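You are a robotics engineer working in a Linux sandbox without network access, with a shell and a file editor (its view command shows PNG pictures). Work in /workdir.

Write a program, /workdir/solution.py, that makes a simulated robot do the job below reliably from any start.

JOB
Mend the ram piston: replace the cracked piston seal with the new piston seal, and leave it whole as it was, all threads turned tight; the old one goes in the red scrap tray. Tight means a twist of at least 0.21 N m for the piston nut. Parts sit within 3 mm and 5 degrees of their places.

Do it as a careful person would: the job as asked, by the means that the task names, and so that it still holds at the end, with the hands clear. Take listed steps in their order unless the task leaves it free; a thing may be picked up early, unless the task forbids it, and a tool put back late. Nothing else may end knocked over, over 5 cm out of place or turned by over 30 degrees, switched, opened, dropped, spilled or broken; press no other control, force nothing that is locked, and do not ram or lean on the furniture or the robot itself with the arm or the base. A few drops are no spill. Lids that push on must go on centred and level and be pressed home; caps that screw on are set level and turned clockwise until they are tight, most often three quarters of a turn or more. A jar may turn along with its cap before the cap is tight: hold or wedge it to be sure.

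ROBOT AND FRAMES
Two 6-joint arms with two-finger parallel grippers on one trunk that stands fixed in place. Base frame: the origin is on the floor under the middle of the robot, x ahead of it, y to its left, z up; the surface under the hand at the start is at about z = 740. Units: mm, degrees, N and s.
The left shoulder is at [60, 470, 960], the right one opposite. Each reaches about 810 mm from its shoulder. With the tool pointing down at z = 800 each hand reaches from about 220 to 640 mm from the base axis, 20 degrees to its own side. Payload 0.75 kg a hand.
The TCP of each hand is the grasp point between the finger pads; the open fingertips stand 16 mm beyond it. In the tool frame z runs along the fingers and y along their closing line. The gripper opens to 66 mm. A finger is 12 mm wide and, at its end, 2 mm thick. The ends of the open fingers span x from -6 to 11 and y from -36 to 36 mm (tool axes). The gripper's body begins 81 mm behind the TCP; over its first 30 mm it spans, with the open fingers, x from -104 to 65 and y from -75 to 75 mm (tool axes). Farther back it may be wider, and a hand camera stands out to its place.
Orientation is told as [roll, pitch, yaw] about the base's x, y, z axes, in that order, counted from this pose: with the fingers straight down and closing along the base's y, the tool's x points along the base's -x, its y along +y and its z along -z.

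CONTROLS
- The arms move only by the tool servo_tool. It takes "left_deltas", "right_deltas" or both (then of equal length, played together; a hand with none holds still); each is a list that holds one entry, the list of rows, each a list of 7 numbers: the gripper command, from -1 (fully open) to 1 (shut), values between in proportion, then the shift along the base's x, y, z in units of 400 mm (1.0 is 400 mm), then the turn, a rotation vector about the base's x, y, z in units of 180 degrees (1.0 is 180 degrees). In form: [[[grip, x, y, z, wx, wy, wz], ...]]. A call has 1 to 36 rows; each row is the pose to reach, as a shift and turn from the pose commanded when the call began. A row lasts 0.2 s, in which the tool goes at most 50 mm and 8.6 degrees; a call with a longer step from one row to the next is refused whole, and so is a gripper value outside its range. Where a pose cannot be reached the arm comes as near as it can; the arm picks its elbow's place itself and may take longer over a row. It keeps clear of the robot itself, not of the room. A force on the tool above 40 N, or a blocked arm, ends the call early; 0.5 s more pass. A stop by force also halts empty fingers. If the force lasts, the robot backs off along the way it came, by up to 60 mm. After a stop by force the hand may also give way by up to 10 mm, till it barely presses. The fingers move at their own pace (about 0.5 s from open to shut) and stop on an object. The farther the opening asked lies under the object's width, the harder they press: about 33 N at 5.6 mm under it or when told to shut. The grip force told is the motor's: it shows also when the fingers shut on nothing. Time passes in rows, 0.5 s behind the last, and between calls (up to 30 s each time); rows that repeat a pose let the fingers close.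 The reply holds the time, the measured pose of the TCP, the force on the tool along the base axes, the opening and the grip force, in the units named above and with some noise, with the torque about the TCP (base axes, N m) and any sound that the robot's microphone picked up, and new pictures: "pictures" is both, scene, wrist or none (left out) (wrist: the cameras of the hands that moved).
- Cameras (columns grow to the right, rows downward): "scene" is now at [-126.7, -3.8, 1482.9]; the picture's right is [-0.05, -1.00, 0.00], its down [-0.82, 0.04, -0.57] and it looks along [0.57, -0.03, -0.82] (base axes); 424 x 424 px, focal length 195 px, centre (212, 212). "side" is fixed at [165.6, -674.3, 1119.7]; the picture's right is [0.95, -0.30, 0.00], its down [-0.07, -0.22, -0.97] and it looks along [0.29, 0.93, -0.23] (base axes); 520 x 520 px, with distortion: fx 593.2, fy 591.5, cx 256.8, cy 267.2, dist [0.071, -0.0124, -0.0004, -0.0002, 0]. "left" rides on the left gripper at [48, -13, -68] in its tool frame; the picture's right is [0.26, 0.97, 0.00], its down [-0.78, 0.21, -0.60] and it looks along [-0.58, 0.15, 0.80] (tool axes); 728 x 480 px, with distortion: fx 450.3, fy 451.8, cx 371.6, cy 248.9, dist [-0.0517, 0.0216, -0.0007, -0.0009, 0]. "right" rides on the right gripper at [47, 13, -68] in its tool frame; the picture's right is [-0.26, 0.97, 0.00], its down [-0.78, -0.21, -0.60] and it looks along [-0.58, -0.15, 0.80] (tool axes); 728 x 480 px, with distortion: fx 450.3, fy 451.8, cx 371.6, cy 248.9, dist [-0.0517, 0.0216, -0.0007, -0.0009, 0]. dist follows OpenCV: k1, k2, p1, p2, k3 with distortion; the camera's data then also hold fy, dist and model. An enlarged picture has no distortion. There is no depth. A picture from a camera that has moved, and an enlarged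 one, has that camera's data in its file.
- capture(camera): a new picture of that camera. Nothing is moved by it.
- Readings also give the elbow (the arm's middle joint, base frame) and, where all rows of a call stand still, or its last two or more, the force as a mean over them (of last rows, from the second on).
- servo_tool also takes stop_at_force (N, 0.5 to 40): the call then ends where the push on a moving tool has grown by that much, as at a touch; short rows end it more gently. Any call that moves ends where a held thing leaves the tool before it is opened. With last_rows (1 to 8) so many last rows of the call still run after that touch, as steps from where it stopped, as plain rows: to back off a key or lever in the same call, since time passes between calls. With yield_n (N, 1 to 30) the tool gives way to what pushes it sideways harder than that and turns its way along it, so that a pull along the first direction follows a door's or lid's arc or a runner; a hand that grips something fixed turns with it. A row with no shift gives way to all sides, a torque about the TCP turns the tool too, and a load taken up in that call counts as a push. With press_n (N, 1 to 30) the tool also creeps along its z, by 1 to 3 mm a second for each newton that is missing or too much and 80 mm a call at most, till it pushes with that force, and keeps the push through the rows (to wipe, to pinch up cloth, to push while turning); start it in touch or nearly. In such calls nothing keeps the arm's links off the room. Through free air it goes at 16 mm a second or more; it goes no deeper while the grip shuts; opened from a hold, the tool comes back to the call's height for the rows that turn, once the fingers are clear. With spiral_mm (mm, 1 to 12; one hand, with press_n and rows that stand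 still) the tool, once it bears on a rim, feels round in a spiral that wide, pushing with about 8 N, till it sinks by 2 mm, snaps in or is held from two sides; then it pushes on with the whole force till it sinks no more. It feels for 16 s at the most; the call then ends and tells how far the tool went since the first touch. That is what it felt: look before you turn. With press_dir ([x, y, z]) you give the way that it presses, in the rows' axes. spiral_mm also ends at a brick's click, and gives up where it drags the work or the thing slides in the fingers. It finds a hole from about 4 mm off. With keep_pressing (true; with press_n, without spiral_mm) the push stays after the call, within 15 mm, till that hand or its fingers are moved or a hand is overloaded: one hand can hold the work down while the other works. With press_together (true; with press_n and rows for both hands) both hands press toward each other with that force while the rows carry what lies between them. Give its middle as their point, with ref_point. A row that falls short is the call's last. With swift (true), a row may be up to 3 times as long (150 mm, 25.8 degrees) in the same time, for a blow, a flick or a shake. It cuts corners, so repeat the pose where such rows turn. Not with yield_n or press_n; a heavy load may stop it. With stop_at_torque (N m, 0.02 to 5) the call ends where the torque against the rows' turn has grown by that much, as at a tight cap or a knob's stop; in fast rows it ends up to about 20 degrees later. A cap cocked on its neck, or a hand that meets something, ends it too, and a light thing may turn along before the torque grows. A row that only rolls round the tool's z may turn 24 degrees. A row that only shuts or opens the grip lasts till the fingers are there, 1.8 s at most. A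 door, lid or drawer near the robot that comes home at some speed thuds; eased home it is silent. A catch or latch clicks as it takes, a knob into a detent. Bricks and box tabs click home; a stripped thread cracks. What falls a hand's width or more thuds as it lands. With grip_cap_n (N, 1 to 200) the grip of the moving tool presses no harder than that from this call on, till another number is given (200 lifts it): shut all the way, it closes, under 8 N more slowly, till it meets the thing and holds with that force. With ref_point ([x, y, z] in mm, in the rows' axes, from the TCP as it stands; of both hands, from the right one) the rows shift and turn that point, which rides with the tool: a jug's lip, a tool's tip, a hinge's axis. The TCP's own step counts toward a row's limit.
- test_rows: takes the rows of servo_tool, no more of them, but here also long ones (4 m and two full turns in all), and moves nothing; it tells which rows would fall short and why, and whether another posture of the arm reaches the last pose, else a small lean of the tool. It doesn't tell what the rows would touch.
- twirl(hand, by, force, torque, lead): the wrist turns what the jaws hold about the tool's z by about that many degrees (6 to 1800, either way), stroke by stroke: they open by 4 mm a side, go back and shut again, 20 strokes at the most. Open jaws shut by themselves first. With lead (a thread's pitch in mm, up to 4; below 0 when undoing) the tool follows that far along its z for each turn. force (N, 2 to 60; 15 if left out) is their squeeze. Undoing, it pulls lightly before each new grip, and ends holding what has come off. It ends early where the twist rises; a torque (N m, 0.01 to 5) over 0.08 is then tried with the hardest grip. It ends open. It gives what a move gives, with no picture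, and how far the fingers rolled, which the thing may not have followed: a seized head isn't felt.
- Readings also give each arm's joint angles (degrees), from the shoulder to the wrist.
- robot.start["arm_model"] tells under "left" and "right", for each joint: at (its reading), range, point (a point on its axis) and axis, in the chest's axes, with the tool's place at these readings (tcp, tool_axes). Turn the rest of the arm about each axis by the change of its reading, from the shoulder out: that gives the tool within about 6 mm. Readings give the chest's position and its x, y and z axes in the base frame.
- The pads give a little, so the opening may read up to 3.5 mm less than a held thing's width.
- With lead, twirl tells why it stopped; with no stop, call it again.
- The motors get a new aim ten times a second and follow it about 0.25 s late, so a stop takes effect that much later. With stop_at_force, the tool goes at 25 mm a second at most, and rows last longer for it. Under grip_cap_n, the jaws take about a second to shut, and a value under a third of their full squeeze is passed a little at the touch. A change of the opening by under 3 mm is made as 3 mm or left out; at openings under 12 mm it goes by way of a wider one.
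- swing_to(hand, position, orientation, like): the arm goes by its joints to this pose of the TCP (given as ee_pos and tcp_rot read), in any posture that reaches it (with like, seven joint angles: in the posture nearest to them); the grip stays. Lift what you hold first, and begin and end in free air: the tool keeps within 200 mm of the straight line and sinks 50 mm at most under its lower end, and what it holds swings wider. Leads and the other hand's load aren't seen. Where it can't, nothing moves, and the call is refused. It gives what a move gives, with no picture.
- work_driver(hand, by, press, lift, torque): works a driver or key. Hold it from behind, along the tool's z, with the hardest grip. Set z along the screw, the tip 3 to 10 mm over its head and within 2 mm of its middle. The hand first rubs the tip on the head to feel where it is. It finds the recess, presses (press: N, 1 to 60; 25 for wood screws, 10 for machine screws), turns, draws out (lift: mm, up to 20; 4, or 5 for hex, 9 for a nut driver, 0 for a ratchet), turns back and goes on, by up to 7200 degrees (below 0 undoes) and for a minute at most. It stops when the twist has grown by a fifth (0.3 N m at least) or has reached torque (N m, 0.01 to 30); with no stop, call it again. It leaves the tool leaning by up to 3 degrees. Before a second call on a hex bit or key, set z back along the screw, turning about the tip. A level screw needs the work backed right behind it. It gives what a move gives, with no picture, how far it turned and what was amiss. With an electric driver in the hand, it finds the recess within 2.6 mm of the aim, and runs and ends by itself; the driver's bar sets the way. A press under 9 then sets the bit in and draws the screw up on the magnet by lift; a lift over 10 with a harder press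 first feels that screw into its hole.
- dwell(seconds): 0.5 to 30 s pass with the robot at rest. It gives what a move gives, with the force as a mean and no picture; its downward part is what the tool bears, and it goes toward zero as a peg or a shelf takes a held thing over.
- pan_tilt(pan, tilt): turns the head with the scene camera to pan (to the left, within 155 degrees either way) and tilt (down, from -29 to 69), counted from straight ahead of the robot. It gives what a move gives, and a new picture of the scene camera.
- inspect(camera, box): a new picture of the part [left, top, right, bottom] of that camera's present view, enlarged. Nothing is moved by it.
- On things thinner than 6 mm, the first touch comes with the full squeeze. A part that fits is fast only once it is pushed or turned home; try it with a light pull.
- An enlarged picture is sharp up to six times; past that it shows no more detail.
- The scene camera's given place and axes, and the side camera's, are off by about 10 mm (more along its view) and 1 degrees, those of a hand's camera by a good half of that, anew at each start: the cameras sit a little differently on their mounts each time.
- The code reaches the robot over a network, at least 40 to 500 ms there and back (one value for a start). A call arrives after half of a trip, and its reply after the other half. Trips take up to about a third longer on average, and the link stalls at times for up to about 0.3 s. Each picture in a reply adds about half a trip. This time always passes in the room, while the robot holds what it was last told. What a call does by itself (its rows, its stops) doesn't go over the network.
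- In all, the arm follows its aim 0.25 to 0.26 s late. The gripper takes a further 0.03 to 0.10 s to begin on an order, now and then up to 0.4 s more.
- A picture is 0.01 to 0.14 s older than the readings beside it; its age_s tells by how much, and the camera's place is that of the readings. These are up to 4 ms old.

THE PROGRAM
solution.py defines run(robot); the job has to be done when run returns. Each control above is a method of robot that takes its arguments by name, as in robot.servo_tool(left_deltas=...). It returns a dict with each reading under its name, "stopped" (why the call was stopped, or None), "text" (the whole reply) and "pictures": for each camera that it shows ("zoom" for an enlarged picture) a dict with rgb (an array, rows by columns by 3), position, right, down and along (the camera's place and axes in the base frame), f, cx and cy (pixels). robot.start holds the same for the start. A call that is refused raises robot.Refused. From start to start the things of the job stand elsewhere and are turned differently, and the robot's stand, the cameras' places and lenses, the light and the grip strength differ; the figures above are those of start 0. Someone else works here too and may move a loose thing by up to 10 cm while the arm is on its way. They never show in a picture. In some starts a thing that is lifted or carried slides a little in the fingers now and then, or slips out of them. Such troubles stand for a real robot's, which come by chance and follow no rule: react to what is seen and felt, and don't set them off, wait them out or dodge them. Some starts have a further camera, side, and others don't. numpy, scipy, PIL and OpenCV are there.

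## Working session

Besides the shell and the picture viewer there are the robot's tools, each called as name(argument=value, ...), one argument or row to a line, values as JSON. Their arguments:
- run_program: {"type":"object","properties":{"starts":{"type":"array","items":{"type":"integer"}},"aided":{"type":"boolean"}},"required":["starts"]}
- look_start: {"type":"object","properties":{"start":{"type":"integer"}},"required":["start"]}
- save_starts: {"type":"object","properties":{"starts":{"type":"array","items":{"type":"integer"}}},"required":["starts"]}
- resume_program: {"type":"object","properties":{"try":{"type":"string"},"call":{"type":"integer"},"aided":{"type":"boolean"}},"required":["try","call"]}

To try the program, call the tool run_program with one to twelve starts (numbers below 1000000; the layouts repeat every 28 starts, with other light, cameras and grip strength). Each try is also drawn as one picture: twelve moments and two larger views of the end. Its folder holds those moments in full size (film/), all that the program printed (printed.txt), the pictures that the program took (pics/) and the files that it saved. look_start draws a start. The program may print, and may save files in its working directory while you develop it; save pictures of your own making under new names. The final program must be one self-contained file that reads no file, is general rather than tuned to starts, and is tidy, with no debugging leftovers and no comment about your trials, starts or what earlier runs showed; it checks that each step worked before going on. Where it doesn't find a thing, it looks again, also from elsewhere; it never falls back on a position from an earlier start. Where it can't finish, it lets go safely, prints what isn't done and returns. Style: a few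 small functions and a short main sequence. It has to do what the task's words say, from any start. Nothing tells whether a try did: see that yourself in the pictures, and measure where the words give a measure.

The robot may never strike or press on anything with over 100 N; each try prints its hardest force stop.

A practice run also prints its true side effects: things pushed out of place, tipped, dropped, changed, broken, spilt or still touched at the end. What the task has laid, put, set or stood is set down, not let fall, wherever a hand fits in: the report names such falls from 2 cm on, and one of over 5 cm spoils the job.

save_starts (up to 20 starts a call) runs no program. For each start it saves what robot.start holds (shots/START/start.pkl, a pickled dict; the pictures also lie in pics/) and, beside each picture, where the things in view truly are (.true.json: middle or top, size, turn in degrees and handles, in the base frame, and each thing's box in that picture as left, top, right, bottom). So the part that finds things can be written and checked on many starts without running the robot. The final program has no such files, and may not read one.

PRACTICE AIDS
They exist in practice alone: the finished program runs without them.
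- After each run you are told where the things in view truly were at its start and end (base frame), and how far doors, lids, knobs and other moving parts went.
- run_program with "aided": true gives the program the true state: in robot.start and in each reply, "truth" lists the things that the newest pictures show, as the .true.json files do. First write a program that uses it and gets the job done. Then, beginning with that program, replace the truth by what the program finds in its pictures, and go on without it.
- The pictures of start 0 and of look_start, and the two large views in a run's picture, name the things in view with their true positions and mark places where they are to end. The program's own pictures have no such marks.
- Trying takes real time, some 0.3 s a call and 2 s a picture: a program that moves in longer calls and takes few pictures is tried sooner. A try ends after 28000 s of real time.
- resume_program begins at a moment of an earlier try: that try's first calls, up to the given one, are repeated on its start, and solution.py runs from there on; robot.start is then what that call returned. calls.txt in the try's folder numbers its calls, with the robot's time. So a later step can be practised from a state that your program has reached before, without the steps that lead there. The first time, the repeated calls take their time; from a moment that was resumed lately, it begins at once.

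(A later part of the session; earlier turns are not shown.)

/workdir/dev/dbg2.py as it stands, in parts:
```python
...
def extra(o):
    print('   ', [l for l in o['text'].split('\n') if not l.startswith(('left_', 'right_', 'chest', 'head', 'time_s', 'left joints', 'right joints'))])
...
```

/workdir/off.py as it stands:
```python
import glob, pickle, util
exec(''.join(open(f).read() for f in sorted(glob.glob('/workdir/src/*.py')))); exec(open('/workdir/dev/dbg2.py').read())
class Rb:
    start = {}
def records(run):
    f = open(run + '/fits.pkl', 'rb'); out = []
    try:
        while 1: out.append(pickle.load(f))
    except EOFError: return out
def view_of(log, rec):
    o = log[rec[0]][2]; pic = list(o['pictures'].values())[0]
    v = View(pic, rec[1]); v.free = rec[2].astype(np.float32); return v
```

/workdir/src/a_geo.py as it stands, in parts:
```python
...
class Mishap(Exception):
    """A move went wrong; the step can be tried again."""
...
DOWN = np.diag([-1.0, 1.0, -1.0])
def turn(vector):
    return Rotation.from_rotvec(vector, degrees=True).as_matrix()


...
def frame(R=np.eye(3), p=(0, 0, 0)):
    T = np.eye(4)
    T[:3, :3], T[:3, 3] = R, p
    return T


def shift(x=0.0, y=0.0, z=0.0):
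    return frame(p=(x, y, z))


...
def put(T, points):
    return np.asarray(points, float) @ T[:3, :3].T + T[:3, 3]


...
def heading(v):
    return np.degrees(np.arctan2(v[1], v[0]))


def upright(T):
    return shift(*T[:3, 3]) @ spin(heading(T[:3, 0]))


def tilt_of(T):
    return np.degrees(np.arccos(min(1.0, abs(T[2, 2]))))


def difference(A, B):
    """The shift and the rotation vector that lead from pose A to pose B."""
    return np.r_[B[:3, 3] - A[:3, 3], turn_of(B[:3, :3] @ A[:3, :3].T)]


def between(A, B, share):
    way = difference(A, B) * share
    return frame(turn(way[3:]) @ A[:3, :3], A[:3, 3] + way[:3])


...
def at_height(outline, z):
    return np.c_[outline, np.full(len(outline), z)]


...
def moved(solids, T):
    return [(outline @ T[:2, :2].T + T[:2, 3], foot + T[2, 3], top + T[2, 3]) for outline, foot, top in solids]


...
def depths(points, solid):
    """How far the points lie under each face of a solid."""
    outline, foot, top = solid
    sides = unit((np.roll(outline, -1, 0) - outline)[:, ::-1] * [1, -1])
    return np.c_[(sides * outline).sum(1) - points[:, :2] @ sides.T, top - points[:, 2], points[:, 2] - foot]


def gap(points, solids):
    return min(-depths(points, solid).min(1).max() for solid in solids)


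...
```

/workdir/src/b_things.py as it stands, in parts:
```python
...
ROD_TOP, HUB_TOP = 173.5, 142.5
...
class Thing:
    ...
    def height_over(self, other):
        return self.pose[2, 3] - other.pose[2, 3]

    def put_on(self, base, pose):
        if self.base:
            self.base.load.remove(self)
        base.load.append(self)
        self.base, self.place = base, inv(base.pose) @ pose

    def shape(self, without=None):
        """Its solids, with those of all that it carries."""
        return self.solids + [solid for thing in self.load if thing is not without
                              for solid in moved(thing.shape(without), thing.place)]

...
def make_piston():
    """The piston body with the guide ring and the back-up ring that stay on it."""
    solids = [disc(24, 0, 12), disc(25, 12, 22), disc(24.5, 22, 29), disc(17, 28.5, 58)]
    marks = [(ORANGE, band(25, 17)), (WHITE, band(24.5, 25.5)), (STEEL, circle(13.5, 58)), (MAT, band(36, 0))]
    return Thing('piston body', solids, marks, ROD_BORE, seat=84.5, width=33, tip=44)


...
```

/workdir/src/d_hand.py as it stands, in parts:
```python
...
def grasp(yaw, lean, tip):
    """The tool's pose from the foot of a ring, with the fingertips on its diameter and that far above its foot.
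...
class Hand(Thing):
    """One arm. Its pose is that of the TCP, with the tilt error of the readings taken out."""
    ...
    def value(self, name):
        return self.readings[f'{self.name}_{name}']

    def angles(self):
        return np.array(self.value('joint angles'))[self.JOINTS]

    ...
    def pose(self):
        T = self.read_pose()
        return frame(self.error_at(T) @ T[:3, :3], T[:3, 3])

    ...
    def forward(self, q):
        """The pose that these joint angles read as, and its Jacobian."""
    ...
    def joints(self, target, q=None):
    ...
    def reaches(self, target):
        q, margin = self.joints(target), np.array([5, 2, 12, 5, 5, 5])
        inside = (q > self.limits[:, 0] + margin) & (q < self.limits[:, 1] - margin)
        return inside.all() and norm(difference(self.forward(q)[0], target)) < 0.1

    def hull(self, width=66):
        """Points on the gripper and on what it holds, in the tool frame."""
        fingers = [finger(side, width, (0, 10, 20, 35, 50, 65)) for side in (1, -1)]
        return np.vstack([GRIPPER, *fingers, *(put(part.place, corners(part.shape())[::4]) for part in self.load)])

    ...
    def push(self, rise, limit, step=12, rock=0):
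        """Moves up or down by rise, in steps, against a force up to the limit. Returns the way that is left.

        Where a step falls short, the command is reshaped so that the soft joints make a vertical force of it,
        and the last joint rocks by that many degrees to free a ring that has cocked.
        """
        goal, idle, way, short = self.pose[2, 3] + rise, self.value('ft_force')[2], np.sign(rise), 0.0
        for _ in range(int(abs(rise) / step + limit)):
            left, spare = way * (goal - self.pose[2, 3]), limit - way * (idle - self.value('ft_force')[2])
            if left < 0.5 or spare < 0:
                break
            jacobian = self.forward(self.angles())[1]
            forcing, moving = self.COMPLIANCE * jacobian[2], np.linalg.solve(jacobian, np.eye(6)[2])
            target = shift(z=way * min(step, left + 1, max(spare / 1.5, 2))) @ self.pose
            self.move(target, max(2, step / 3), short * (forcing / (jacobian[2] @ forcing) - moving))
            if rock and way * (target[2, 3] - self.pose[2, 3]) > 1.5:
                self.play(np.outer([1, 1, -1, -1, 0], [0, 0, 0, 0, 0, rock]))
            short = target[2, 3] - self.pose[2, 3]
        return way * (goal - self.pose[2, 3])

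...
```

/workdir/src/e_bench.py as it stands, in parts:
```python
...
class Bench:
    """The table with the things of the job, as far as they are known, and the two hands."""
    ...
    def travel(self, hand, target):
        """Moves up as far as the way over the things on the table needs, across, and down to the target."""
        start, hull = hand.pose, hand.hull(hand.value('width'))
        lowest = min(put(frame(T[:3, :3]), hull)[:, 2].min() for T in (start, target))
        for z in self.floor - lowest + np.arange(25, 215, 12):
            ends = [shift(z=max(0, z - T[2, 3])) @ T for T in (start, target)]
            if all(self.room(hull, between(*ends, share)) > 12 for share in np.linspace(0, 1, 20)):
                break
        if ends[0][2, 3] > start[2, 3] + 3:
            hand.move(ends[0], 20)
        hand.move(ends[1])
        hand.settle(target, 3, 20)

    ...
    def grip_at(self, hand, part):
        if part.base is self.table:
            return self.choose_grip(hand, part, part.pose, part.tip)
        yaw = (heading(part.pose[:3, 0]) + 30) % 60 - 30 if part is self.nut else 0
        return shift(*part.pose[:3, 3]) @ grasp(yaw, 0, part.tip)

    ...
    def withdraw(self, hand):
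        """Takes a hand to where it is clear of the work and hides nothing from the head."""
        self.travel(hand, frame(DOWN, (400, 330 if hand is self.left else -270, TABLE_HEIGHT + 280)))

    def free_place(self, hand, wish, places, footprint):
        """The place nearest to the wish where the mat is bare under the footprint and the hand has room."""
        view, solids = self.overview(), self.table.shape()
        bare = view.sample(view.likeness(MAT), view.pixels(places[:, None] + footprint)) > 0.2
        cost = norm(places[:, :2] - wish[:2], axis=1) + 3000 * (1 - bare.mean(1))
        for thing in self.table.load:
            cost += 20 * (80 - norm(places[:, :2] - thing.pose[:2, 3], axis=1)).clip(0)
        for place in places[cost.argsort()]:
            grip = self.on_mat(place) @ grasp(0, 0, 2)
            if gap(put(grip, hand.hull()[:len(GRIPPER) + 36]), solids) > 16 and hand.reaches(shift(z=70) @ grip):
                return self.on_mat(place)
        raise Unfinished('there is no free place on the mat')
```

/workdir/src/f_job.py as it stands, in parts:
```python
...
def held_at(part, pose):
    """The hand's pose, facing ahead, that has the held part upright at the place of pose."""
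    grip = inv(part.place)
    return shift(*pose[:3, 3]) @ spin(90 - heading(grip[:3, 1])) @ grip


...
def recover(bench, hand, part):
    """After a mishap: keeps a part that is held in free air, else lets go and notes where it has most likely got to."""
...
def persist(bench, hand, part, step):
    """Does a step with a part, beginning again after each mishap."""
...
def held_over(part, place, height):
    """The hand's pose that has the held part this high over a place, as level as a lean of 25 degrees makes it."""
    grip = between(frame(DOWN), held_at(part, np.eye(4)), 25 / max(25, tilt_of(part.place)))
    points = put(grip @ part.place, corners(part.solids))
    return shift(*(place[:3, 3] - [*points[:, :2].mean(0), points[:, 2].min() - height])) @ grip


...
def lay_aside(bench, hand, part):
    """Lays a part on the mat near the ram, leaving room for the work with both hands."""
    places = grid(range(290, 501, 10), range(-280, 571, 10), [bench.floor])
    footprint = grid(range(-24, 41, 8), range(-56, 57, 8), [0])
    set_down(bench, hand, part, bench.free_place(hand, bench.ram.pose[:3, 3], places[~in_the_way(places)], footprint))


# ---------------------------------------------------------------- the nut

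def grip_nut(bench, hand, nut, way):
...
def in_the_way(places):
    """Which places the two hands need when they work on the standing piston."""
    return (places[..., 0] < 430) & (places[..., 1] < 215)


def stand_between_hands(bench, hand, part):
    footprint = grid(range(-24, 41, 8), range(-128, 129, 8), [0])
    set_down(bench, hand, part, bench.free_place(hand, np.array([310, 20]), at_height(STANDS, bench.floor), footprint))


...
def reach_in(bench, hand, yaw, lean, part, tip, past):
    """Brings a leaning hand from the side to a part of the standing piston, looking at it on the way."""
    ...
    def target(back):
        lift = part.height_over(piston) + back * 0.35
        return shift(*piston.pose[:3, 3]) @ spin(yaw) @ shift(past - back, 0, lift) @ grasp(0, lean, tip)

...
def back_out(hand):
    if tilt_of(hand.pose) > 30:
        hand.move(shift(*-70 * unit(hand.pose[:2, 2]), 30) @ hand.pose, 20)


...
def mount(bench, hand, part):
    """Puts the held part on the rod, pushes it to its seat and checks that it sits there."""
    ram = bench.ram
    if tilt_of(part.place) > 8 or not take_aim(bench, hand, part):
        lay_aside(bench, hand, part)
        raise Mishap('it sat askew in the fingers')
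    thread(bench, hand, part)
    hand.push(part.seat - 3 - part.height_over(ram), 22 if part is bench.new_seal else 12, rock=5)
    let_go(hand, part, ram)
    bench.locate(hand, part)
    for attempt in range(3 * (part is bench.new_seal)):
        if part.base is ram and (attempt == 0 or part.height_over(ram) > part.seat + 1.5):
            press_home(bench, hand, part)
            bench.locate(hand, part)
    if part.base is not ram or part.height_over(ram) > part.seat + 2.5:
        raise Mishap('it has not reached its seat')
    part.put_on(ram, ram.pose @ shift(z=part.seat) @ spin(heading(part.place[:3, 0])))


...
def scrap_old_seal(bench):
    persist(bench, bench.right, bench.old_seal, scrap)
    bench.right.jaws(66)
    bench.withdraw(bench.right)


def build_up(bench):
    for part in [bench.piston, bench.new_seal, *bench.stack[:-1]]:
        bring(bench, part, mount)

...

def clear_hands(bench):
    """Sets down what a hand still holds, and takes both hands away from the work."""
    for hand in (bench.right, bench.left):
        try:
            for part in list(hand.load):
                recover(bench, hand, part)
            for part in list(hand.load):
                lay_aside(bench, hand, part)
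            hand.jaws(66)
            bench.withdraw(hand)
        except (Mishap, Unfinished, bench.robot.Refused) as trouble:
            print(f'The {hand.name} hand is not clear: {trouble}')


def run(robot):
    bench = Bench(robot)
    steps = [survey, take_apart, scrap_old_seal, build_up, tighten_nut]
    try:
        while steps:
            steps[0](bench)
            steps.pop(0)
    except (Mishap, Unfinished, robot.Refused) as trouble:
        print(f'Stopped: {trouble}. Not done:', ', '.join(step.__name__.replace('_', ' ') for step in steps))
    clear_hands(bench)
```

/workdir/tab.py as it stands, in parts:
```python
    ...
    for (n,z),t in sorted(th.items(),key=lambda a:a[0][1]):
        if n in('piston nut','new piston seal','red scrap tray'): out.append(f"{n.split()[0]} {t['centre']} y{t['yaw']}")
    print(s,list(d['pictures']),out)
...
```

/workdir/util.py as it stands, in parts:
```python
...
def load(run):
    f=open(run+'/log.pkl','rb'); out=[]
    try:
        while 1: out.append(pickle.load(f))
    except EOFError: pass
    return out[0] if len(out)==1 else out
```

View /tmp/m.png

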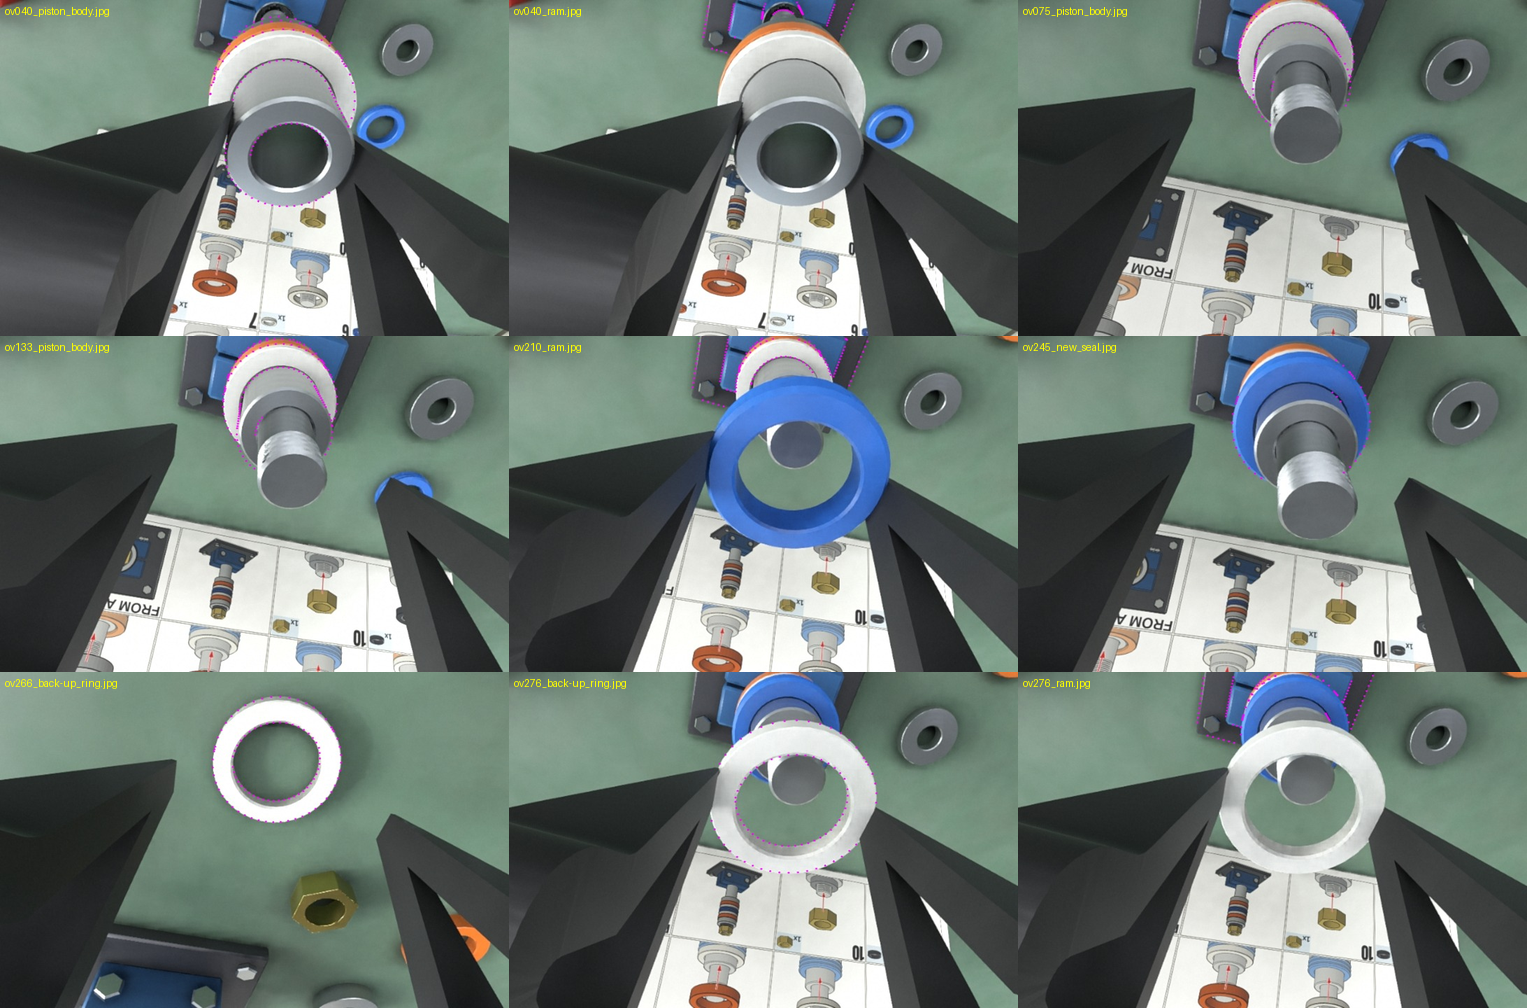

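```bash
cd /workdir && cat > /tmp/t4.py <<'E'
exec(open('/workdir/off.py').read())
log = util.load('runs/027_start0')
for i in (380,381):
    n,k,o = log[i]; print(i, n, o['left_ee_pos'], o['left_tcp_rot'], o['left_joint angles']); extra(o)
# time per call
import collections
t=[o['time_s'] for n,k,o in log[1:]]
rows=[len((k.get('left_deltas') or k.get('right_deltas') or [[]])[0]) for n,k,o in log[1:]]
dt=np.diff(t); rows=np.array(rows[1:])
print(len(dt), dt.sum(), rows.sum()*0.2, np.median(dt-rows*0.2))
print(log[0]['arm_model'] if 'arm_model' in log[0] else '')
E
python3 /tmp/t4.py; python3 - <<'E'
import pickle
s=pickle.load(open('/workdir/shots/0/start.pkl','rb')); print(s['arm_model']['left'])
E
```

```text
380 servo_tool [462.7, 183.9, 947.9] [0.0, 2.9, -0.1] [34.7, 30.9, 0.0, 66.7, 1.7, 84.8, 34.4]
    []
381 servo_tool [459.5, 63.2, 936.0] [0.6, 3.1, -0.5] [44.9, 59.3, 0.0, 16.5, 1.8, 106.8, 44.8]
    ['left hand out of reach, approached as far as the arm can: row 7 (row 7: the arm is stretched; short by 6.0 mm and 0.0 degrees)']
{'at': [37.84, -3.26, 0.01, 84.75, -0.02, 99.69, 37.73], 'range': [[-175.0, 175.0], [-104.0, 70.0], [0.0, 0.0], [2.0, 178.0], [-175.0, 175.0], [-105.0, 126.0], [-175.0, 175.0]], 'point': [[60.0, 470.0, -48.1], [60.0, 470.0, 0.0], [60.0, 470.0, 0.0], [93.5, 444.0, 302.9], [249.7, 322.7, 332.5], [327.8, 262.0, 347.3], [326.1, 263.4, 242.6]], 'axis': [[0.0, 0.0, -1.0], [0.6134, 0.7898, 0.0], [0.0, 0.0, 0.0], [0.6134, 0.7898, 0.0], [-0.7811, 0.6067, -0.148], [0.6134, 0.7898, 0.0004], [0.016, -0.0129, 0.9998]], 'slides': [False, False, False, False, False, False, False], 'tcp': [324.7, 264.6, 147.6], 'tool_axes': [[-0.9999, 0.001, 0.0152], [0.0012, 0.9999, 0.0129], [-0.0152, 0.0129, -0.9998]]}Traceback (most recent call last):
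  File "/tmp/t4.py", line 7, in <module>
    t=[o['time_s'] for n,k,o in log[1:]]
       ~^^^^^^^^^^
KeyError: 'time_s'
```

```bash
cd /workdir && cat > /tmp/t5.py <<'E'
exec(open('/workdir/off.py').read())
for s in (0,8,26,29):
    class R: start = pickle.load(open('shots/%d/start.pkl'%s,'rb'))
    b = Bench(R); h=b.left
    print(s, h.points[1], R.start['chest position'], R.start['chest axes'] if 'chest axes' in R.start else '')
    if s: continue
    for lean in (0,12,24,34):
      for z in (760,800,850,900,950,1000,1030):
        ok=[r for r in range(150,760,5) if h.reaches(shift(60+r*0.8,470-r*0.6,z)@grasp(-37,lean,-16))]
        print(lean,z,ok[0],ok[-1], end=' | ')
      print()
E
python3 /tmp/t5.py
```

```text
0 [ 60.1 470.  960.1] [0.1, 0.0, 960.1] [[1.0, 0.0, 0.0], [0.0, 1.0, 0.0], [0.0, 0.0, 1.0]]
0 760 150 590 | 0 800 150 595 | 0 850 150 595 | 0 900 150 585 | 0 950 150 570 | 0 1000 150 550 | 0 1030 150 535 | 
12 760 175 635 | 12 800 170 640 | 12 850 150 640 | 12 900 150 630 | 12 950 150 615 | 12 1000 150 595 | 12 1030 150 585 | 
24 760 220 675 | 24 800 215 680 | 24 850 195 680 | 24 900 150 675 | 24 950 150 660 | 24 1000 150 645 | 24 1030 150 630 | 
34 760 290 700 | 34 800 280 710 | 34 850 240 715 | 34 900 195 710 | 34 950 150 700 | 34 1000 150 685 | 34 1030 150 670 | 
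8 [ 59.9 470.1 960. ] [-0.1, 0.1, 960.0] [[1.0, -0.0002, 0.0], [0.0002, 1.0, 0.0], [0.0, 0.0, 1.0]]
26 [ 60.1 470.  960. ] [0.1, -0.0, 960.0] [[1.0, -0.0002, 0.0], [0.0002, 1.0, 0.0], [0.0, 0.0, 1.0]]
29 [ 59.9 469.9 960. ] [-0.1, -0.1, 960.0] [[1.0, 0.0, 0.0], [0.0, 1.0, 0.0], [0.0, 0.0, 1.0]]
```

```bash
cd /workdir && python3 - <<'E'
s=open('src/d_hand.py').read()
s=s.replace("""    def hull(self, width=66):""","""    def headroom(self, pose):
        \"\"\"How far above a pose the arm still reaches.\"\"\"
        return next((rise for rise in range(300, 0, -20) if self.reaches(shift(z=rise) @ pose)), 0)

    def hull(self, width=66):""")
s=s.replace("if rock and way * (target[2, 3] - self.pose[2, 3]) > 1.5:","if rock and way * (target[2, 3] - self.pose[2, 3]) > 1.5 and way * (goal - self.pose[2, 3]) > 5:")
open('src/d_hand.py','w').write(s)
s=open('src/e_bench.py').read()
s=s.replace("""        for z in self.floor - lowest + np.arange(25, 215, 12):
            ends = [shift(z=max(0, z - T[2, 3])) @ T for T in (start, target)]
""","""        limits = [(T, hand.headroom(T)) for T in (start, target)]
        for z in self.floor - lowest + np.arange(25, 240, 12):
            ends = [shift(z=np.clip(z - T[2, 3], 0, most)) @ T for T, most in limits]
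""")
s=s.replace("hand.reaches(shift(z=70) @ grip)","hand.headroom(grip) > 200")
open('src/e_bench.py','w').write(s)
s=open('src/f_job.py').read()
s=s.replace("part.height_over(ram) > part.seat + 2.5:\n        raise Mishap('it has not reached its seat')","part.height_over(ram) > part.seat + 4.5:\n        raise Mishap('it has not reached its seat')")
s=s.replace("""    persist(bench, bench.right, bench.old_seal, scrap)
    bench.right.jaws(66)
    bench.withdraw(bench.right)
""","""    try:
        persist(bench, bench.right, bench.old_seal, scrap)
    except Unfinished as trouble:
        if bench.old_seal.base is bench.piston:
            raise
        print(f'Not done: the cracked seal is not seen in the tray ({trouble}).')
    clear_hand(bench, bench.right)
""")
old=s[s.index("def clear_hands(bench):"):s.index("def run(robot):")]
new='''def clear_hands(bench):
    for hand in (bench.right, bench.left):
        try:
            clear_hand(bench, hand)
        except (Mishap, Unfinished, bench.robot.Refused) as trouble:
            print(f'The {hand.name} hand is not clear: {trouble}')


'''
s=s.replace(old,new)
s=s.replace('''# ---------------------------------------------------------------- the nut
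''','''def clear_hand(bench, hand):
    """Sets down what the hand still holds, and takes it away from the work."""
    for part in list(hand.load):
        recover(bench, hand, part)
    for part in list(hand.load):
        lay_aside(bench, hand, part)
    hand.jaws(66)
    bench.withdraw(hand)


# ---------------------------------------------------------------- the nut
''')
open('src/f_job.py','w').write(s)
E
cat > plan.py <<'E'
# offline kinematic check of the planner over the layouts
import glob, pickle, json, sys, time
exec(''.join(open(f).read() for f in sorted(glob.glob('/workdir/src/*.py'))))
np.set_printoptions(precision=0, suppress=True, linewidth=200)
def truth(s):
    out={}
    for f in glob.glob('shots/%d/pics/*.true.json'%s):
        T=json.load(open(f))
        for t in (T if isinstance(T,list) else T['things']): out[t['name']]=t
    return out
notes=[]; CUR={}
def setq(h,q):
    T=h.forward(q)[0]
    h.readings[h.name+'_joint angles']=list(np.insert(q,2,0)); h.readings[h.name+'_ee_pos']=T[:3,3]
    h.readings[h.name+'_tcp_rot']=Rotation.from_matrix(T[:3,:3]@DOWN).as_euler('xyz',degrees=True); h.command=q
def leaf_gap(P):
    L=CUR['leaf']
    if L is None: return 999
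    R=turn([0,0,L['yaw']]); p=(P-[*L['centre'][:2],740])@R   # local: x along width, y depth
    w,d,h=L['size']; sgn=np.sign((R[:,1])[0])
    y=p[:,1]*sgn+d/2      # from the bottom edge, away from the robot
    dist=(p[:,2]*d-y*h)/np.hypot(d,h)
    return np.maximum(dist,np.maximum(abs(p[:,0])-w/2,p[:,2]-h)).min()
def move(h,target,pace=36,extra=0):
    start=h.pose; q=h.angles(); b=CUR['b']; n=int(max(2,norm(difference(start,target)[:3])/15,norm(difference(start,target)[3:])/5))
    hull=h.hull(h.value('width')); room=lg=999; jump=0
    for sh in np.arange(1,n+1)/n:
        T=between(start,target,sh); q2=h.joints(T,q); jump=max(jump,abs(q2-q).max()); q=q2
        if norm(difference(h.forward(q)[0],T))>0.5 or (q<h.limits[:,0]).any() or (q>h.limits[:,1]).any(): notes.append(f'{CUR["step"]}: {h.name} unreachable {T[:3,3]} q {q}'); return
        P=put(T,hull); lg=min(lg,leaf_gap(P))
        sol=[s for t in b.table.load if t is not CUR.get('part') and (t is not b.ram or not CUR.get('atram')) for s in moved(t.shape(),t.place)]
        if sol: room=min(room,gap(P,sol))
    if room<5: notes.append(f'{CUR["step"]}: {h.name} room {room:.0f} to {target[:3,3]}')
    if lg<15: notes.append(f'{CUR["step"]}: {h.name} leaflet {lg:.0f} to {target[:3,3]}')
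    if jump>25: notes.append(f'{CUR["step"]}: {h.name} joint jump {jump:.0f} to {target[:3,3]}')
    setq(h,q)
Hand.move=move
Hand.settle=lambda h,t,tol=0,pace=0: move(h,t)
def push(h,rise,*a,**k):
    T=shift(z=rise)@h.pose
    if rise<0 and h.load:
        low=put(T,h.hull())[:,2].min(); T=shift(z=max(0,740-low))@T
    move(h,T); return 0
Hand.push=push
Hand.relax=lambda h:None
def jaws(h,w): h.readings[h.name+'_width']=w or 45
Hand.jaws=jaws
class V:
    def likeness(s,t): return None
    def pixels(s,P): return P
    def sample(s,im,P):
        ok=(P[...,0]>262)&(P[...,1]>-330)&(P[...,1]<620)
        for t in CUR['b'].table.load:
            for sol in moved(t.shape(),t.place)[:1]:
                ok&=depths(at_height(P.reshape(-1,3)[:,:2],sol[1]+0.1),sol)[:,:-2].min(1).reshape(ok.shape)<0
        L=CUR['leaf']
        if L:
            R=turn([0,0,L['yaw']]); p=(P-[*L['centre'][:2],740])@R; ok&=~((abs(p[...,0])<L['size'][0]/2)&(p[...,1]*np.sign(R[0,1])>-L['size'][1]/2))
        return ok*1.0
Bench.overview=lambda b:V()
def mtake(b,h,p):
    CUR['part']=None; CUR['atram']=p.base is not b.table
    g=b.grip_at(h,p); b.travel(h,shift(z=35)@g); CUR['part']=p; move(h,g); p.put_on(h,p.pose)
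    push(h,(ROD_TOP+10-p.height_over(b.ram)) if CUR['atram'] else 20); CUR['atram']=False
    return g
def desc(g): return f'yaw {heading(-g[:3,0]):.0f} lean {tilt_of(g):.0f}'
for s in map(int,sys.argv[1:]):
    class R: start=pickle.load(open('shots/%d/start.pkl'%s,'rb'))
    tr=truth(s); b=Bench(R); CUR.update(b=b,leaf=tr.get('leaflet'),step='start'); notes.clear(); t0=time.time()
    y=tr['piston body']['centre'][1] if 'piston body' in tr else tr['scrap']['top'][1]+285
    b.ram.put_on(b.table,shift(460,y,740)); b.tray.put_on(b.table,shift(460,y-285,740)); ns=tr['new piston seal']['centre']; b.new_seal.put_on(b.table,shift(*ns[:2],740))
    L,Rr=b.left,b.right; out=[]
    try:
        b.withdraw(Rr)
        for x,z in ((-80,260),(-50,240),(-30,225),(0,215)): move(L,shift(460,y,740)@frame(DOWN,(x,0,z)))
        for p in [b.new_seal]*int(in_the_way(b.new_seal.pose[:3,3]))+b.stack[::-1]:
            CUR['step']='park '+p.name; mtake(b,L,p); lay_aside(b,L,p); out.append(p.pose[:2,3])
        CUR['step']='stand'; mtake(b,L,b.piston); stand_between_hands(b,L,b.piston); out.append(b.piston.pose[:2,3])
        CUR['step']='V'; CUR['part']=b.piston
        sight_from_side=lambda *a:None; b.recognise=lambda *a:None
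        reach_in(b,L,-90,45,b.piston,3,0); reach_in(b,Rr,90,53,b.old_seal,1,2.5); b.old_seal.put_on(Rr,b.old_seal.pose); push(Rr,39)
        back_out(Rr); back_out(L); b.withdraw(L); move(Rr,frame(DOWN,Rr.pose[:3,3]))
        CUR['step']='tray'; CUR['part']=None
        b.travel(Rr,shift(*b.tray.pose[:3,3])@frame(DOWN,(-70,0,165))); move(Rr,held_over(b.old_seal,b.tray.pose,45)); CUR['part']=b.tray; push(Rr,-41); b.old_seal.put_on(b.tray,b.tray.pose)
        b.travel(Rr,shift(*b.tray.pose[:3,3])@frame(DOWN,(-70,0,165))); b.withdraw(Rr)
        gs=[]
        for p in [b.piston,b.new_seal,*b.stack]:
            CUR['step']='mount '+p.name; g=mtake(b,L,p); gs.append(desc(g))
            if tilt_of(p.place)>8: lay_aside(b,L,p); g=mtake(b,L,p); gs[-1]+=f' -> {p.pose[:2,3]} '+desc(g)
            b.travel(L,held_at(p,b.ram.pose@shift(z=ROD_TOP+18))); CUR['atram']=True; move(L,held_at(p,b.ram.pose@shift(z=p.seat))); p.put_on(b.ram,upright(p.pose)); L.jaws(66)
            b.travel(L,shift(z=35)@b.grip_at(L,p))
        b.withdraw(L)
    except Unfinished as e: notes.append('UNFINISHED '+CUR['step']+str(e))
    print(s,'y',y,'seal',ns[:2],'parked',*out,'%.0fs'%(time.time()-t0)); print('    ',[g for g in gs]); [print('    !!',n) for n in notes]
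E
(python3 plan.py $(seq 0 13) > /tmp/p1.txt 2>&1 & python3 plan.py $(seq 14 27) > /tmp/p2.txt 2>&1; wait); cat /tmp/p1.txt /tmp/p2.txt | cut -c1-260
```

```text
0 y 180.0 seal [544.0, 334.0] parked [360. 250.] [460. 310.] [430.  50.] [380. 330.] [290. 290.] [310.  20.] 17s
     ['yaw -0 lean 0', 'yaw -0 lean 12 -> [500. 380.] yaw -45 lean 0', 'yaw -0 lean 0', 'yaw -0 lean 0', 'yaw -0 lean 0', 'yaw -0 lean 0', 'yaw -0 lean 0']
1 y 280.0 seal [420.0, 549.0] parked [360. 350.] [460. 410.] [460. 150.] [330. 220.] [380. 430.] [310.  20.] 15s
     ['yaw -0 lean 0', 'yaw -0 lean 0', 'yaw -0 lean 0', 'yaw -0 lean 0', 'yaw -0 lean 0', 'yaw -0 lean 0', 'yaw -0 lean 0']
2 y 180.0 seal [371.0, 366.0] parked [360. 250.] [460. 310.] [430.  50.] [290. 290.] [500. 380.] [310.  20.] 16s
     ['yaw -0 lean 0', 'yaw -0 lean 0', 'yaw -45 lean 0', 'yaw -0 lean 0', 'yaw -0 lean 0', 'yaw -0 lean 0', 'yaw -0 lean 0']
3 y 180.0 seal [355.0, 244.0] parked [460. 310.] [430.  50.] [380. 330.] [500. 380.] [290. 310.] [310.  20.] 19s
     ['yaw -0 lean 0', 'yaw -0 lean 0', 'yaw -0 lean 0', 'yaw -45 lean 0', 'yaw -0 lean 0', 'yaw -0 lean 0', 'yaw 0 lean 0']
4 y 180.0 seal [577.0, 110.0] parked [360. 250.] [460. 310.] [430.  50.] [380. 330.] [290. 290.] [310.  20.] 19s
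     ['yaw -0 lean 0', 'yaw -30 lean 12 -> [500. 380.] yaw -45 lean 0', 'yaw -0 lean 0', 'yaw -0 lean 0', 'yaw -0 lean 0', 'yaw -0 lean 0', 'yaw -0 lean 0']
5 y 280.0 seal [533.0, 424.0] parked [360. 350.] [460. 150.] [450. 410.] [330. 220.] [290. 310.] [310.  20.] 16s
     ['yaw -0 lean 0', 'yaw -0 lean 12 -> [370. 430.] yaw -0 lean 0', 'yaw -0 lean 0', 'yaw -0 lean 0', 'yaw -0 lean 0', 'yaw -0 lean 0', 'yaw -0 lean 0']
6 y 180.0 seal [521.0, 319.0] parked [360. 250.] [440. 310.] [430.  50.] [360. 330.] [290. 290.] [310.  20.] 18s
     ['yaw -0 lean 0', 'yaw -0 lean 12 -> [500. 370.] yaw -45 lean 0', 'yaw -0 lean 0', 'yaw -0 lean 0', 'yaw -0 lean 0', 'yaw -0 lean 0', 'yaw -0 lean 0']
7 y 230.0 seal [327.0, 173.0] parked [360. 300.] [460. 100.] [460. 360.] [310. 220.] [380. 390.] [290. 340.] [310.  20.] 16s
     ['yaw -0 lean 0', 'yaw -0 lean 0', 'yaw -0 lean 0', 'yaw -0 lean 0', 'yaw -0 lean 0', 'yaw -0 lean 0', 'yaw 0 lean 0']
8 y 130.0 seal [462.0, 336.0] parked [400. 250.] [500. 260.] [320. 220.] [380. 330.] [300. 300.] [310.  20.] 27s
     ['yaw -0 lean 0', 'yaw -0 lean 0', 'yaw -0 lean 0', 'yaw -0 lean 0', 'yaw -0 lean 0', 'yaw -45 lean 0', 'yaw 0 lean 0']
9 y 230.0 seal [334.0, 351.0] parked [460. 360.] [460. 100.] [310. 230.] [390. 410.] [500. 430.] [310.  20.] 17s
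     ['yaw -0 lean 0', 'yaw -0 lean 0', 'yaw -45 lean 0', 'yaw -0 lean 0', 'yaw -0 lean 0', 'yaw -0 lean 0', 'yaw 0 lean 0']
10 y 180.0 seal [495.0, 376.0] parked [360. 250.] [430. 310.] [430.  50.] [350. 330.] [410. 390.] [310.  20.] 18s
     ['yaw -0 lean 0', 'yaw -0 lean 0', 'yaw -0 lean 0', 'yaw -0 lean 0', 'yaw -0 lean 0', 'yaw -0 lean 0', 'yaw -0 lean 0']
11 y 180.0 seal [541.0, 287.0] parked [360. 250.] [460. 310.] [430.  50.] [380. 330.] [290. 290.] [310.  20.] 19s
     ['yaw -0 lean 0', 'yaw -0 lean 12 -> [500. 380.] yaw -45 lean 0', 'yaw -0 lean 0', 'yaw -0 lean 0', 'yaw -0 lean 0', 'yaw -0 lean 0', 'yaw -0 lean 0']
12 y 180.0 seal [413.0, 311.0] parked [430.  50.] [500. 310.] [340. 250.] [330. 330.] [460. 390.] [310.  20.] 18s
     ['yaw -0 lean 0', 'yaw -0 lean 0', 'yaw -0 lean 0', 'yaw -0 lean 0', 'yaw -0 lean 0', 'yaw -45 lean 0', 'yaw 0 lean 0']
13 y 130.0 seal [487.0, 287.0] parked [400. 250.] [320. 220.] [410. 330.] [330. 300.] [480. 370.] [310.  20.] 28s
     ['yaw -0 lean 0', 'yaw -0 lean 0', 'yaw -0 lean 0', 'yaw -0 lean 0', 'yaw -0 lean 0', 'yaw -0 lean 0', 'yaw 0 lean 0']
14 y 180.0 seal [331.0, 178.0] parked [360. 250.] [460. 310.] [430.  50.] [380. 340.] [290. 290.] [500. 380.] [310.  20.] 18s
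     ['yaw -0 lean 0', 'yaw -0 lean 0', 'yaw -45 lean 0', 'yaw -0 lean 0', 'yaw -0 lean 0', 'yaw -0 lean 0', 'yaw 0 lean 0']
15 y 180.0 seal [548.0, 442.0] parked [360. 250.] [460. 310.] [430.  50.] [380. 330.] [290. 290.] [310.  20.] 18s
     ['yaw -0 lean 0', 'yaw -0 lean 12 -> [500. 380.] yaw -45 lean 0', 'yaw -0 lean 0', 'yaw -0 lean 0', 'yaw -0 lean 0', 'yaw -0 lean 0', 'yaw -0 lean 0']
16 y 180.0 seal [301.0, 202.0] parked [360. 250.] [460. 310.] [430.  50.] [380. 340.] [290. 290.] [500. 380.] [310.  20.] 19s
     ['yaw -0 lean 0', 'yaw -0 lean 0', 'yaw -45 lean 0', 'yaw -0 lean 0', 'yaw -0 lean 0', 'yaw -0 lean 0', 'yaw 0 lean 0']
17 y 180.0 seal [501.0, 330.0] parked [360. 250.] [430.  50.] [420. 310.] [340. 330.] [410. 390.] [310.  20.] 18s
     ['yaw -0 lean 0', 'yaw -45 lean 0', 'yaw -0 lean 0', 'yaw -0 lean 0', 'yaw -0 lean 0', 'yaw -0 lean 0', 'yaw -0 lean 0']
18 y 180.0 seal [397.0, 346.0] parked [360. 250.] [470. 310.] [430.  50.] [290. 290.] [470. 390.] [310.  20.] 18s
     ['yaw -0 lean 0', 'yaw -0 lean 0', 'yaw -0 lean 0', 'yaw -0 lean 0', 'yaw -0 lean 0', 'yaw -0 lean 0', 'yaw -0 lean 0']
19 y 180.0 seal [584.0, 423.0] parked [360. 250.] [460. 310.] [430.  50.] [380. 330.] [290. 290.] [310.  20.] 18s
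     ['yaw -0 lean 0', 'yaw -0 lean 12 -> [500. 380.] yaw -45 lean 0', 'yaw -0 lean 0', 'yaw -0 lean 0', 'yaw -0 lean 0', 'yaw -0 lean 0', 'yaw -0 lean 0']
20 y 130.0 seal [573.0, 195.0] parked [460. 260.] [360. 220.] [390. 300.] [500. 330.] [290. 260.] [310.  20.] 27s
     ['yaw -0 lean 0', 'yaw -0 lean 12 -> [430. 380.] yaw -0 lean 0', 'yaw -0 lean 0', 'yaw -45 lean 0', 'yaw -0 lean 0', 'yaw -0 lean 0', 'yaw 0 lean 0']
21 y 180.0 seal [522.0, 297.0] parked [360. 250.] [440. 310.] [430.  50.] [360. 330.] [480. 380.] [310.  20.] 19s
     ['yaw -0 lean 0', 'yaw -0 lean 12 -> [290. 290.] yaw -0 lean 0', 'yaw -0 lean 0', 'yaw -0 lean 0', 'yaw -0 lean 0', 'yaw -0 lean 0', 'yaw -0 lean 0']
22 y 180.0 seal [342.0, 287.0] parked [460. 310.] [430.  50.] [390. 360.] [500. 380.] [290. 220.] [310.  20.] 18s
     ['yaw -0 lean 0', 'yaw -0 lean 0', 'yaw -0 lean 0', 'yaw -45 lean 0', 'yaw -0 lean 0', 'yaw -0 lean 0', 'yaw 0 lean 0']
23 y 180.0 seal [458.0, 355.0] parked [360. 250.] [430.  50.] [380. 330.] [290. 290.] [370. 410.] [310.  20.] 18s
     ['yaw -0 lean 0', 'yaw -0 lean 0', 'yaw -0 lean 0', 'yaw -0 lean 0', 'yaw -0 lean 0', 'yaw -0 lean 0', 'yaw -0 lean 0']
24 y 180.0 seal [526.0, 376.0] parked [360. 250.] [460. 310.] [430.  50.] [380. 330.] [290. 290.] [310.  20.] 18s
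     ['yaw -0 lean 0', 'yaw -0 lean 12 -> [500. 380.] yaw -45 lean 0', 'yaw -0 lean 0', 'yaw -0 lean 0', 'yaw -0 lean 0', 'yaw -0 lean 0', 'yaw -0 lean 0']
25 y 180.0 seal [418.0, 301.0] parked [350. 250.] [430.  50.] [500. 310.] [340. 330.] [470. 390.] [310.  20.] 19s
     ['yaw -0 lean 0', 'yaw -0 lean 0', 'yaw -0 lean 0', 'yaw -0 lean 0', 'yaw -45 lean 0', 'yaw -0 lean 0', 'yaw -0 lean 0']
26 y 130.0 seal [531.0, 7.0] parked [460. 260.] [360. 220.] [390. 300.] [500. 330.] [290. 260.] [310.  20.] 25s
     ['yaw -0 lean 0', 'yaw -0 lean 34 -> [429. 380.] yaw -0 lean 0', 'yaw -0 lean 0', 'yaw -45 lean 0', 'yaw -0 lean 0', 'yaw -0 lean 0', 'yaw 0 lean 0']
    !! mount new seal: left joint jump 33 to [433. 380. 794.]
27 y 130.0 seal [370.0, 266.0] parked [460. 260.] [300. 220.] [500. 330.] [420. 340.] [290. 300.] [310.  20.] 26s
     ['yaw -0 lean 0', 'yaw -0 lean 0', 'yaw -0 lean 0', 'yaw -0 lean 0', 'yaw -45 lean 0', 'yaw -0 lean 0', 'yaw 0 lean 0']
```

```bash
cd /workdir && sed -i 's/range(290, 501, 10)/range(290, 481, 10)/' src/f_job.py && sed -e 's/    if room<5:/    if "seal" in CUR["step"] or CUR["step"] in ("V","tray"): print(CUR["step"], h.name, target[:3,3], desc(target), q)\n    if room<5:/' plan.py > /tmp/plan2.py && python3 /tmp/plan2.py 26 | cut -c1-200; python3 /tmp/plan2.py 1 | grep "^tray"
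```

```text
V left [313.  20. 831.] yaw -0 lean 0 [61. 41. 73.  0. 67. 61.]
V left [310. 109. 831.] yaw -90 lean 45 [  41.   21.  125.   88.   32. -127.]
V left [310. 109. 789.] yaw -90 lean 45 [  41.   28.  124.   99.   33. -140.]
V left [310. 109. 789.] yaw -90 lean 45 [  41.   28.  124.   99.   33. -140.]
V left [310.  59. 771.] yaw -90 lean 45 [  47.   35.  116.  102.   29. -137.]
V left [310.  35. 763.] yaw -90 lean 45 [  50.   38.  111.  102.   28. -134.]
V left [310.  29. 761.] yaw -90 lean 45 [  50.   39.  110.  102.   28. -134.]
V right [310. -68. 815.] yaw 90 lean 53 [  44.   29.  121.  107.   37. -143.]
V right [310. -68. 815.] yaw 90 lean 53 [  44.   29.  121.  107.   37. -143.]
V right [310. -68. 815.] yaw 90 lean 53 [  44.   29.  121.  107.   37. -143.]
V right [310. -18. 797.] yaw 90 lean 53 [  49.   35.  112.  110.   33. -140.]
V right [310.   6. 789.] yaw 90 lean 53 [  52.   39.  107.  110.   32. -138.]
V right [310.  12. 787.] yaw 90 lean 53 [  52.   40.  106.  110.   31. -138.]
V right [310.  12. 826.] yaw 90 lean 53 [  52.   34.  107.  101.   30. -128.]
V right [310. -58. 856.] yaw 90 lean 53 [  45.   23.  119.   98.   35. -131.]
V left [310.  99. 791.] yaw -90 lean 45 [  43.   29.  123.   99.   32. -138.]
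V left [ 400.  330. 1020.] yaw -0 lean 0 [22.  2. 95.  0. 83. 22.]
V left [ 400.  330. 1020.] yaw -0 lean 0 [22.  2. 95.  0. 83. 22.]
V right [310. -58. 856.] yaw -0 lean 0 [59. 32. 83.  0. 65. 59.]
tray right [ 390. -155.  905.] yaw -0 lean 0 [44. 24. 87.  0. 69. 44.]
tray right [ 390. -155.  905.] yaw -0 lean 0 [44. 24. 87.  0. 69. 44.]
tray right [ 458. -155.  816.] yaw 0 lean 25 [ 45.  32.  96. -30.  37.  67.]
tray right [ 458. -155.  775.] yaw 0 lean 25 [ 45.  37.  97. -34.  33.  72.]
tray right [ 458. -155.  807.] yaw -0 lean 25 [ 45.  33.  97. -30.  36.  68.]
tray right [ 390. -155.  905.] yaw -0 lean 0 [44. 24. 87.  0. 69. 44.]
tray right [ 390. -155.  905.] yaw -0 lean 0 [44. 24. 87.  0. 69. 44.]
tray right [ 400. -270. 1020.] yaw -0 lean 0 [30.  7. 89.  0. 84. 30.]
tray right [ 400. -270. 1020.] yaw -0 lean 0 [30.  7. 89.  0. 84. 30.]
mount new seal left [463. 130. 951.] yaw -0 lean 0 [40. 37. 56.  0. 88. 40.]
mount new seal left [525.   7. 951.] yaw -0 lean 34 [ 53.  58.  22. -27.  79.  53.]
mount new seal left [525.   7. 797.] yaw -0 lean 34 [ 53.  63.  43. -32.  56.  67.]
mount new seal left [525.   7. 762.] yaw -0 lean 34 [ 53.  66.  43. -33.  54.  69.]
mount new seal left [525.   7. 782.] yaw 0 lean 34 [ 53.  64.  43. -33.  55.  68.]
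mount new seal left [525.   7. 942.] yaw 0 lean 34 [ 53.  57.  26. -27.  76.  54.]
mount new seal left [316. 340. 971.] yaw 0 lean 25 [ 37. -23. 134. -19.  50.  47.]
mount new seal left [316. 340. 780.] yaw 0 lean 25 [ 37.  11. 150. -93.  15. 127.]
mount new seal left [316. 340. 766.] yaw -0 lean 25 [  37.   15.  149. -106.   15.  141.]
mount new seal left [316. 340. 783.] yaw -0 lean 25 [ 37.  10. 150. -89.  15. 124.]
mount new seal left [323. 340. 794.] yaw -0 lean 0 [ 26.  12. 133.   0.  35.  26.]
mount new seal left [323. 340. 794.] yaw -0 lean 0 [ 26.  12. 133.   0.  35.  26.]
mount new seal left [323. 340. 760.] yaw -0 lean 0 [ 26.  19. 133.   0.  28.  26.]
mount new seal left [323. 340. 779.] yaw -0 lean 0 [ 26.  15. 133.   0.  32.  26.]
mount new seal left [323. 340. 916.] yaw -0 lean 0 [ 26.  -5. 125.   0.  60.  26.]
mount new seal left [463. 130. 951.] yaw 0 lean 0 [40. 37. 56.  0. 88. 40.]
mount new seal left [463. 130. 951.] yaw 0 lean 0 [40. 37. 56.  0. 88. 40.]
mount new seal left [463. 130. 873.] yaw 0 lean 0 [40. 40. 65.  0. 75. 40.]
mount new seal left [463. 130. 901.] yaw -0 lean 0 [40. 38. 63.  0. 79. 40.]
mount new seal left [463. 130. 908.] yaw -0 lean 0 [40. 38. 62.  0. 80. 40.]
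mount new seal left [463. 130. 908.] yaw -0 lean 0 [40. 38. 62.  0. 80. 40.]
26 y 130.0 seal [531.0, 7.0] parked [460. 260.] [360. 220.] [390. 300.] [460. 340.] [290. 260.] [310.  20.] 23s
     ['yaw -0 lean 0', 'yaw -0 lean 34 -> [319. 340.] yaw -0 lean 0', 'yaw -0 lean 0', 'yaw -0 lean 0', 'yaw -0 lean 0', 'yaw -0 lean 0', 'yaw 0 lean 0']
    !! mount new seal: left joint jump 44 to [323. 340. 794.]
tray right [390.  -5. 905.] yaw -0 lean 0 [55. 51. 39.  0. 90. 55.]
tray right [390.  -5. 905.] yaw -0 lean 0 [55. 51. 39.  0. 90. 55.]
tray right [458.  -5. 816.] yaw 0 lean 25 [ 56.  53.  55. -24.  59.  66.]
tray right [458.  -5. 775.] yaw -0 lean 25 [ 56.  57.  56. -25.  55.  68.]
tray right [458.  -5. 807.] yaw -0 lean 25 [ 56.  54.  55. -24.  58.  66.]
tray right [390.  -5. 905.] yaw -0 lean 0 [55. 51. 39.  0. 90. 55.]
tray right [390.  -5. 905.] yaw -0 lean 0 [55. 51. 39.  0. 90. 55.]
tray right [ 400. -270. 1020.] yaw -0 lean 0 [30.  7. 89.  0. 84. 30.]
tray right [ 400. -270. 1020.] yaw -0 lean 0 [30.  7. 89.  0. 84. 30.]
```

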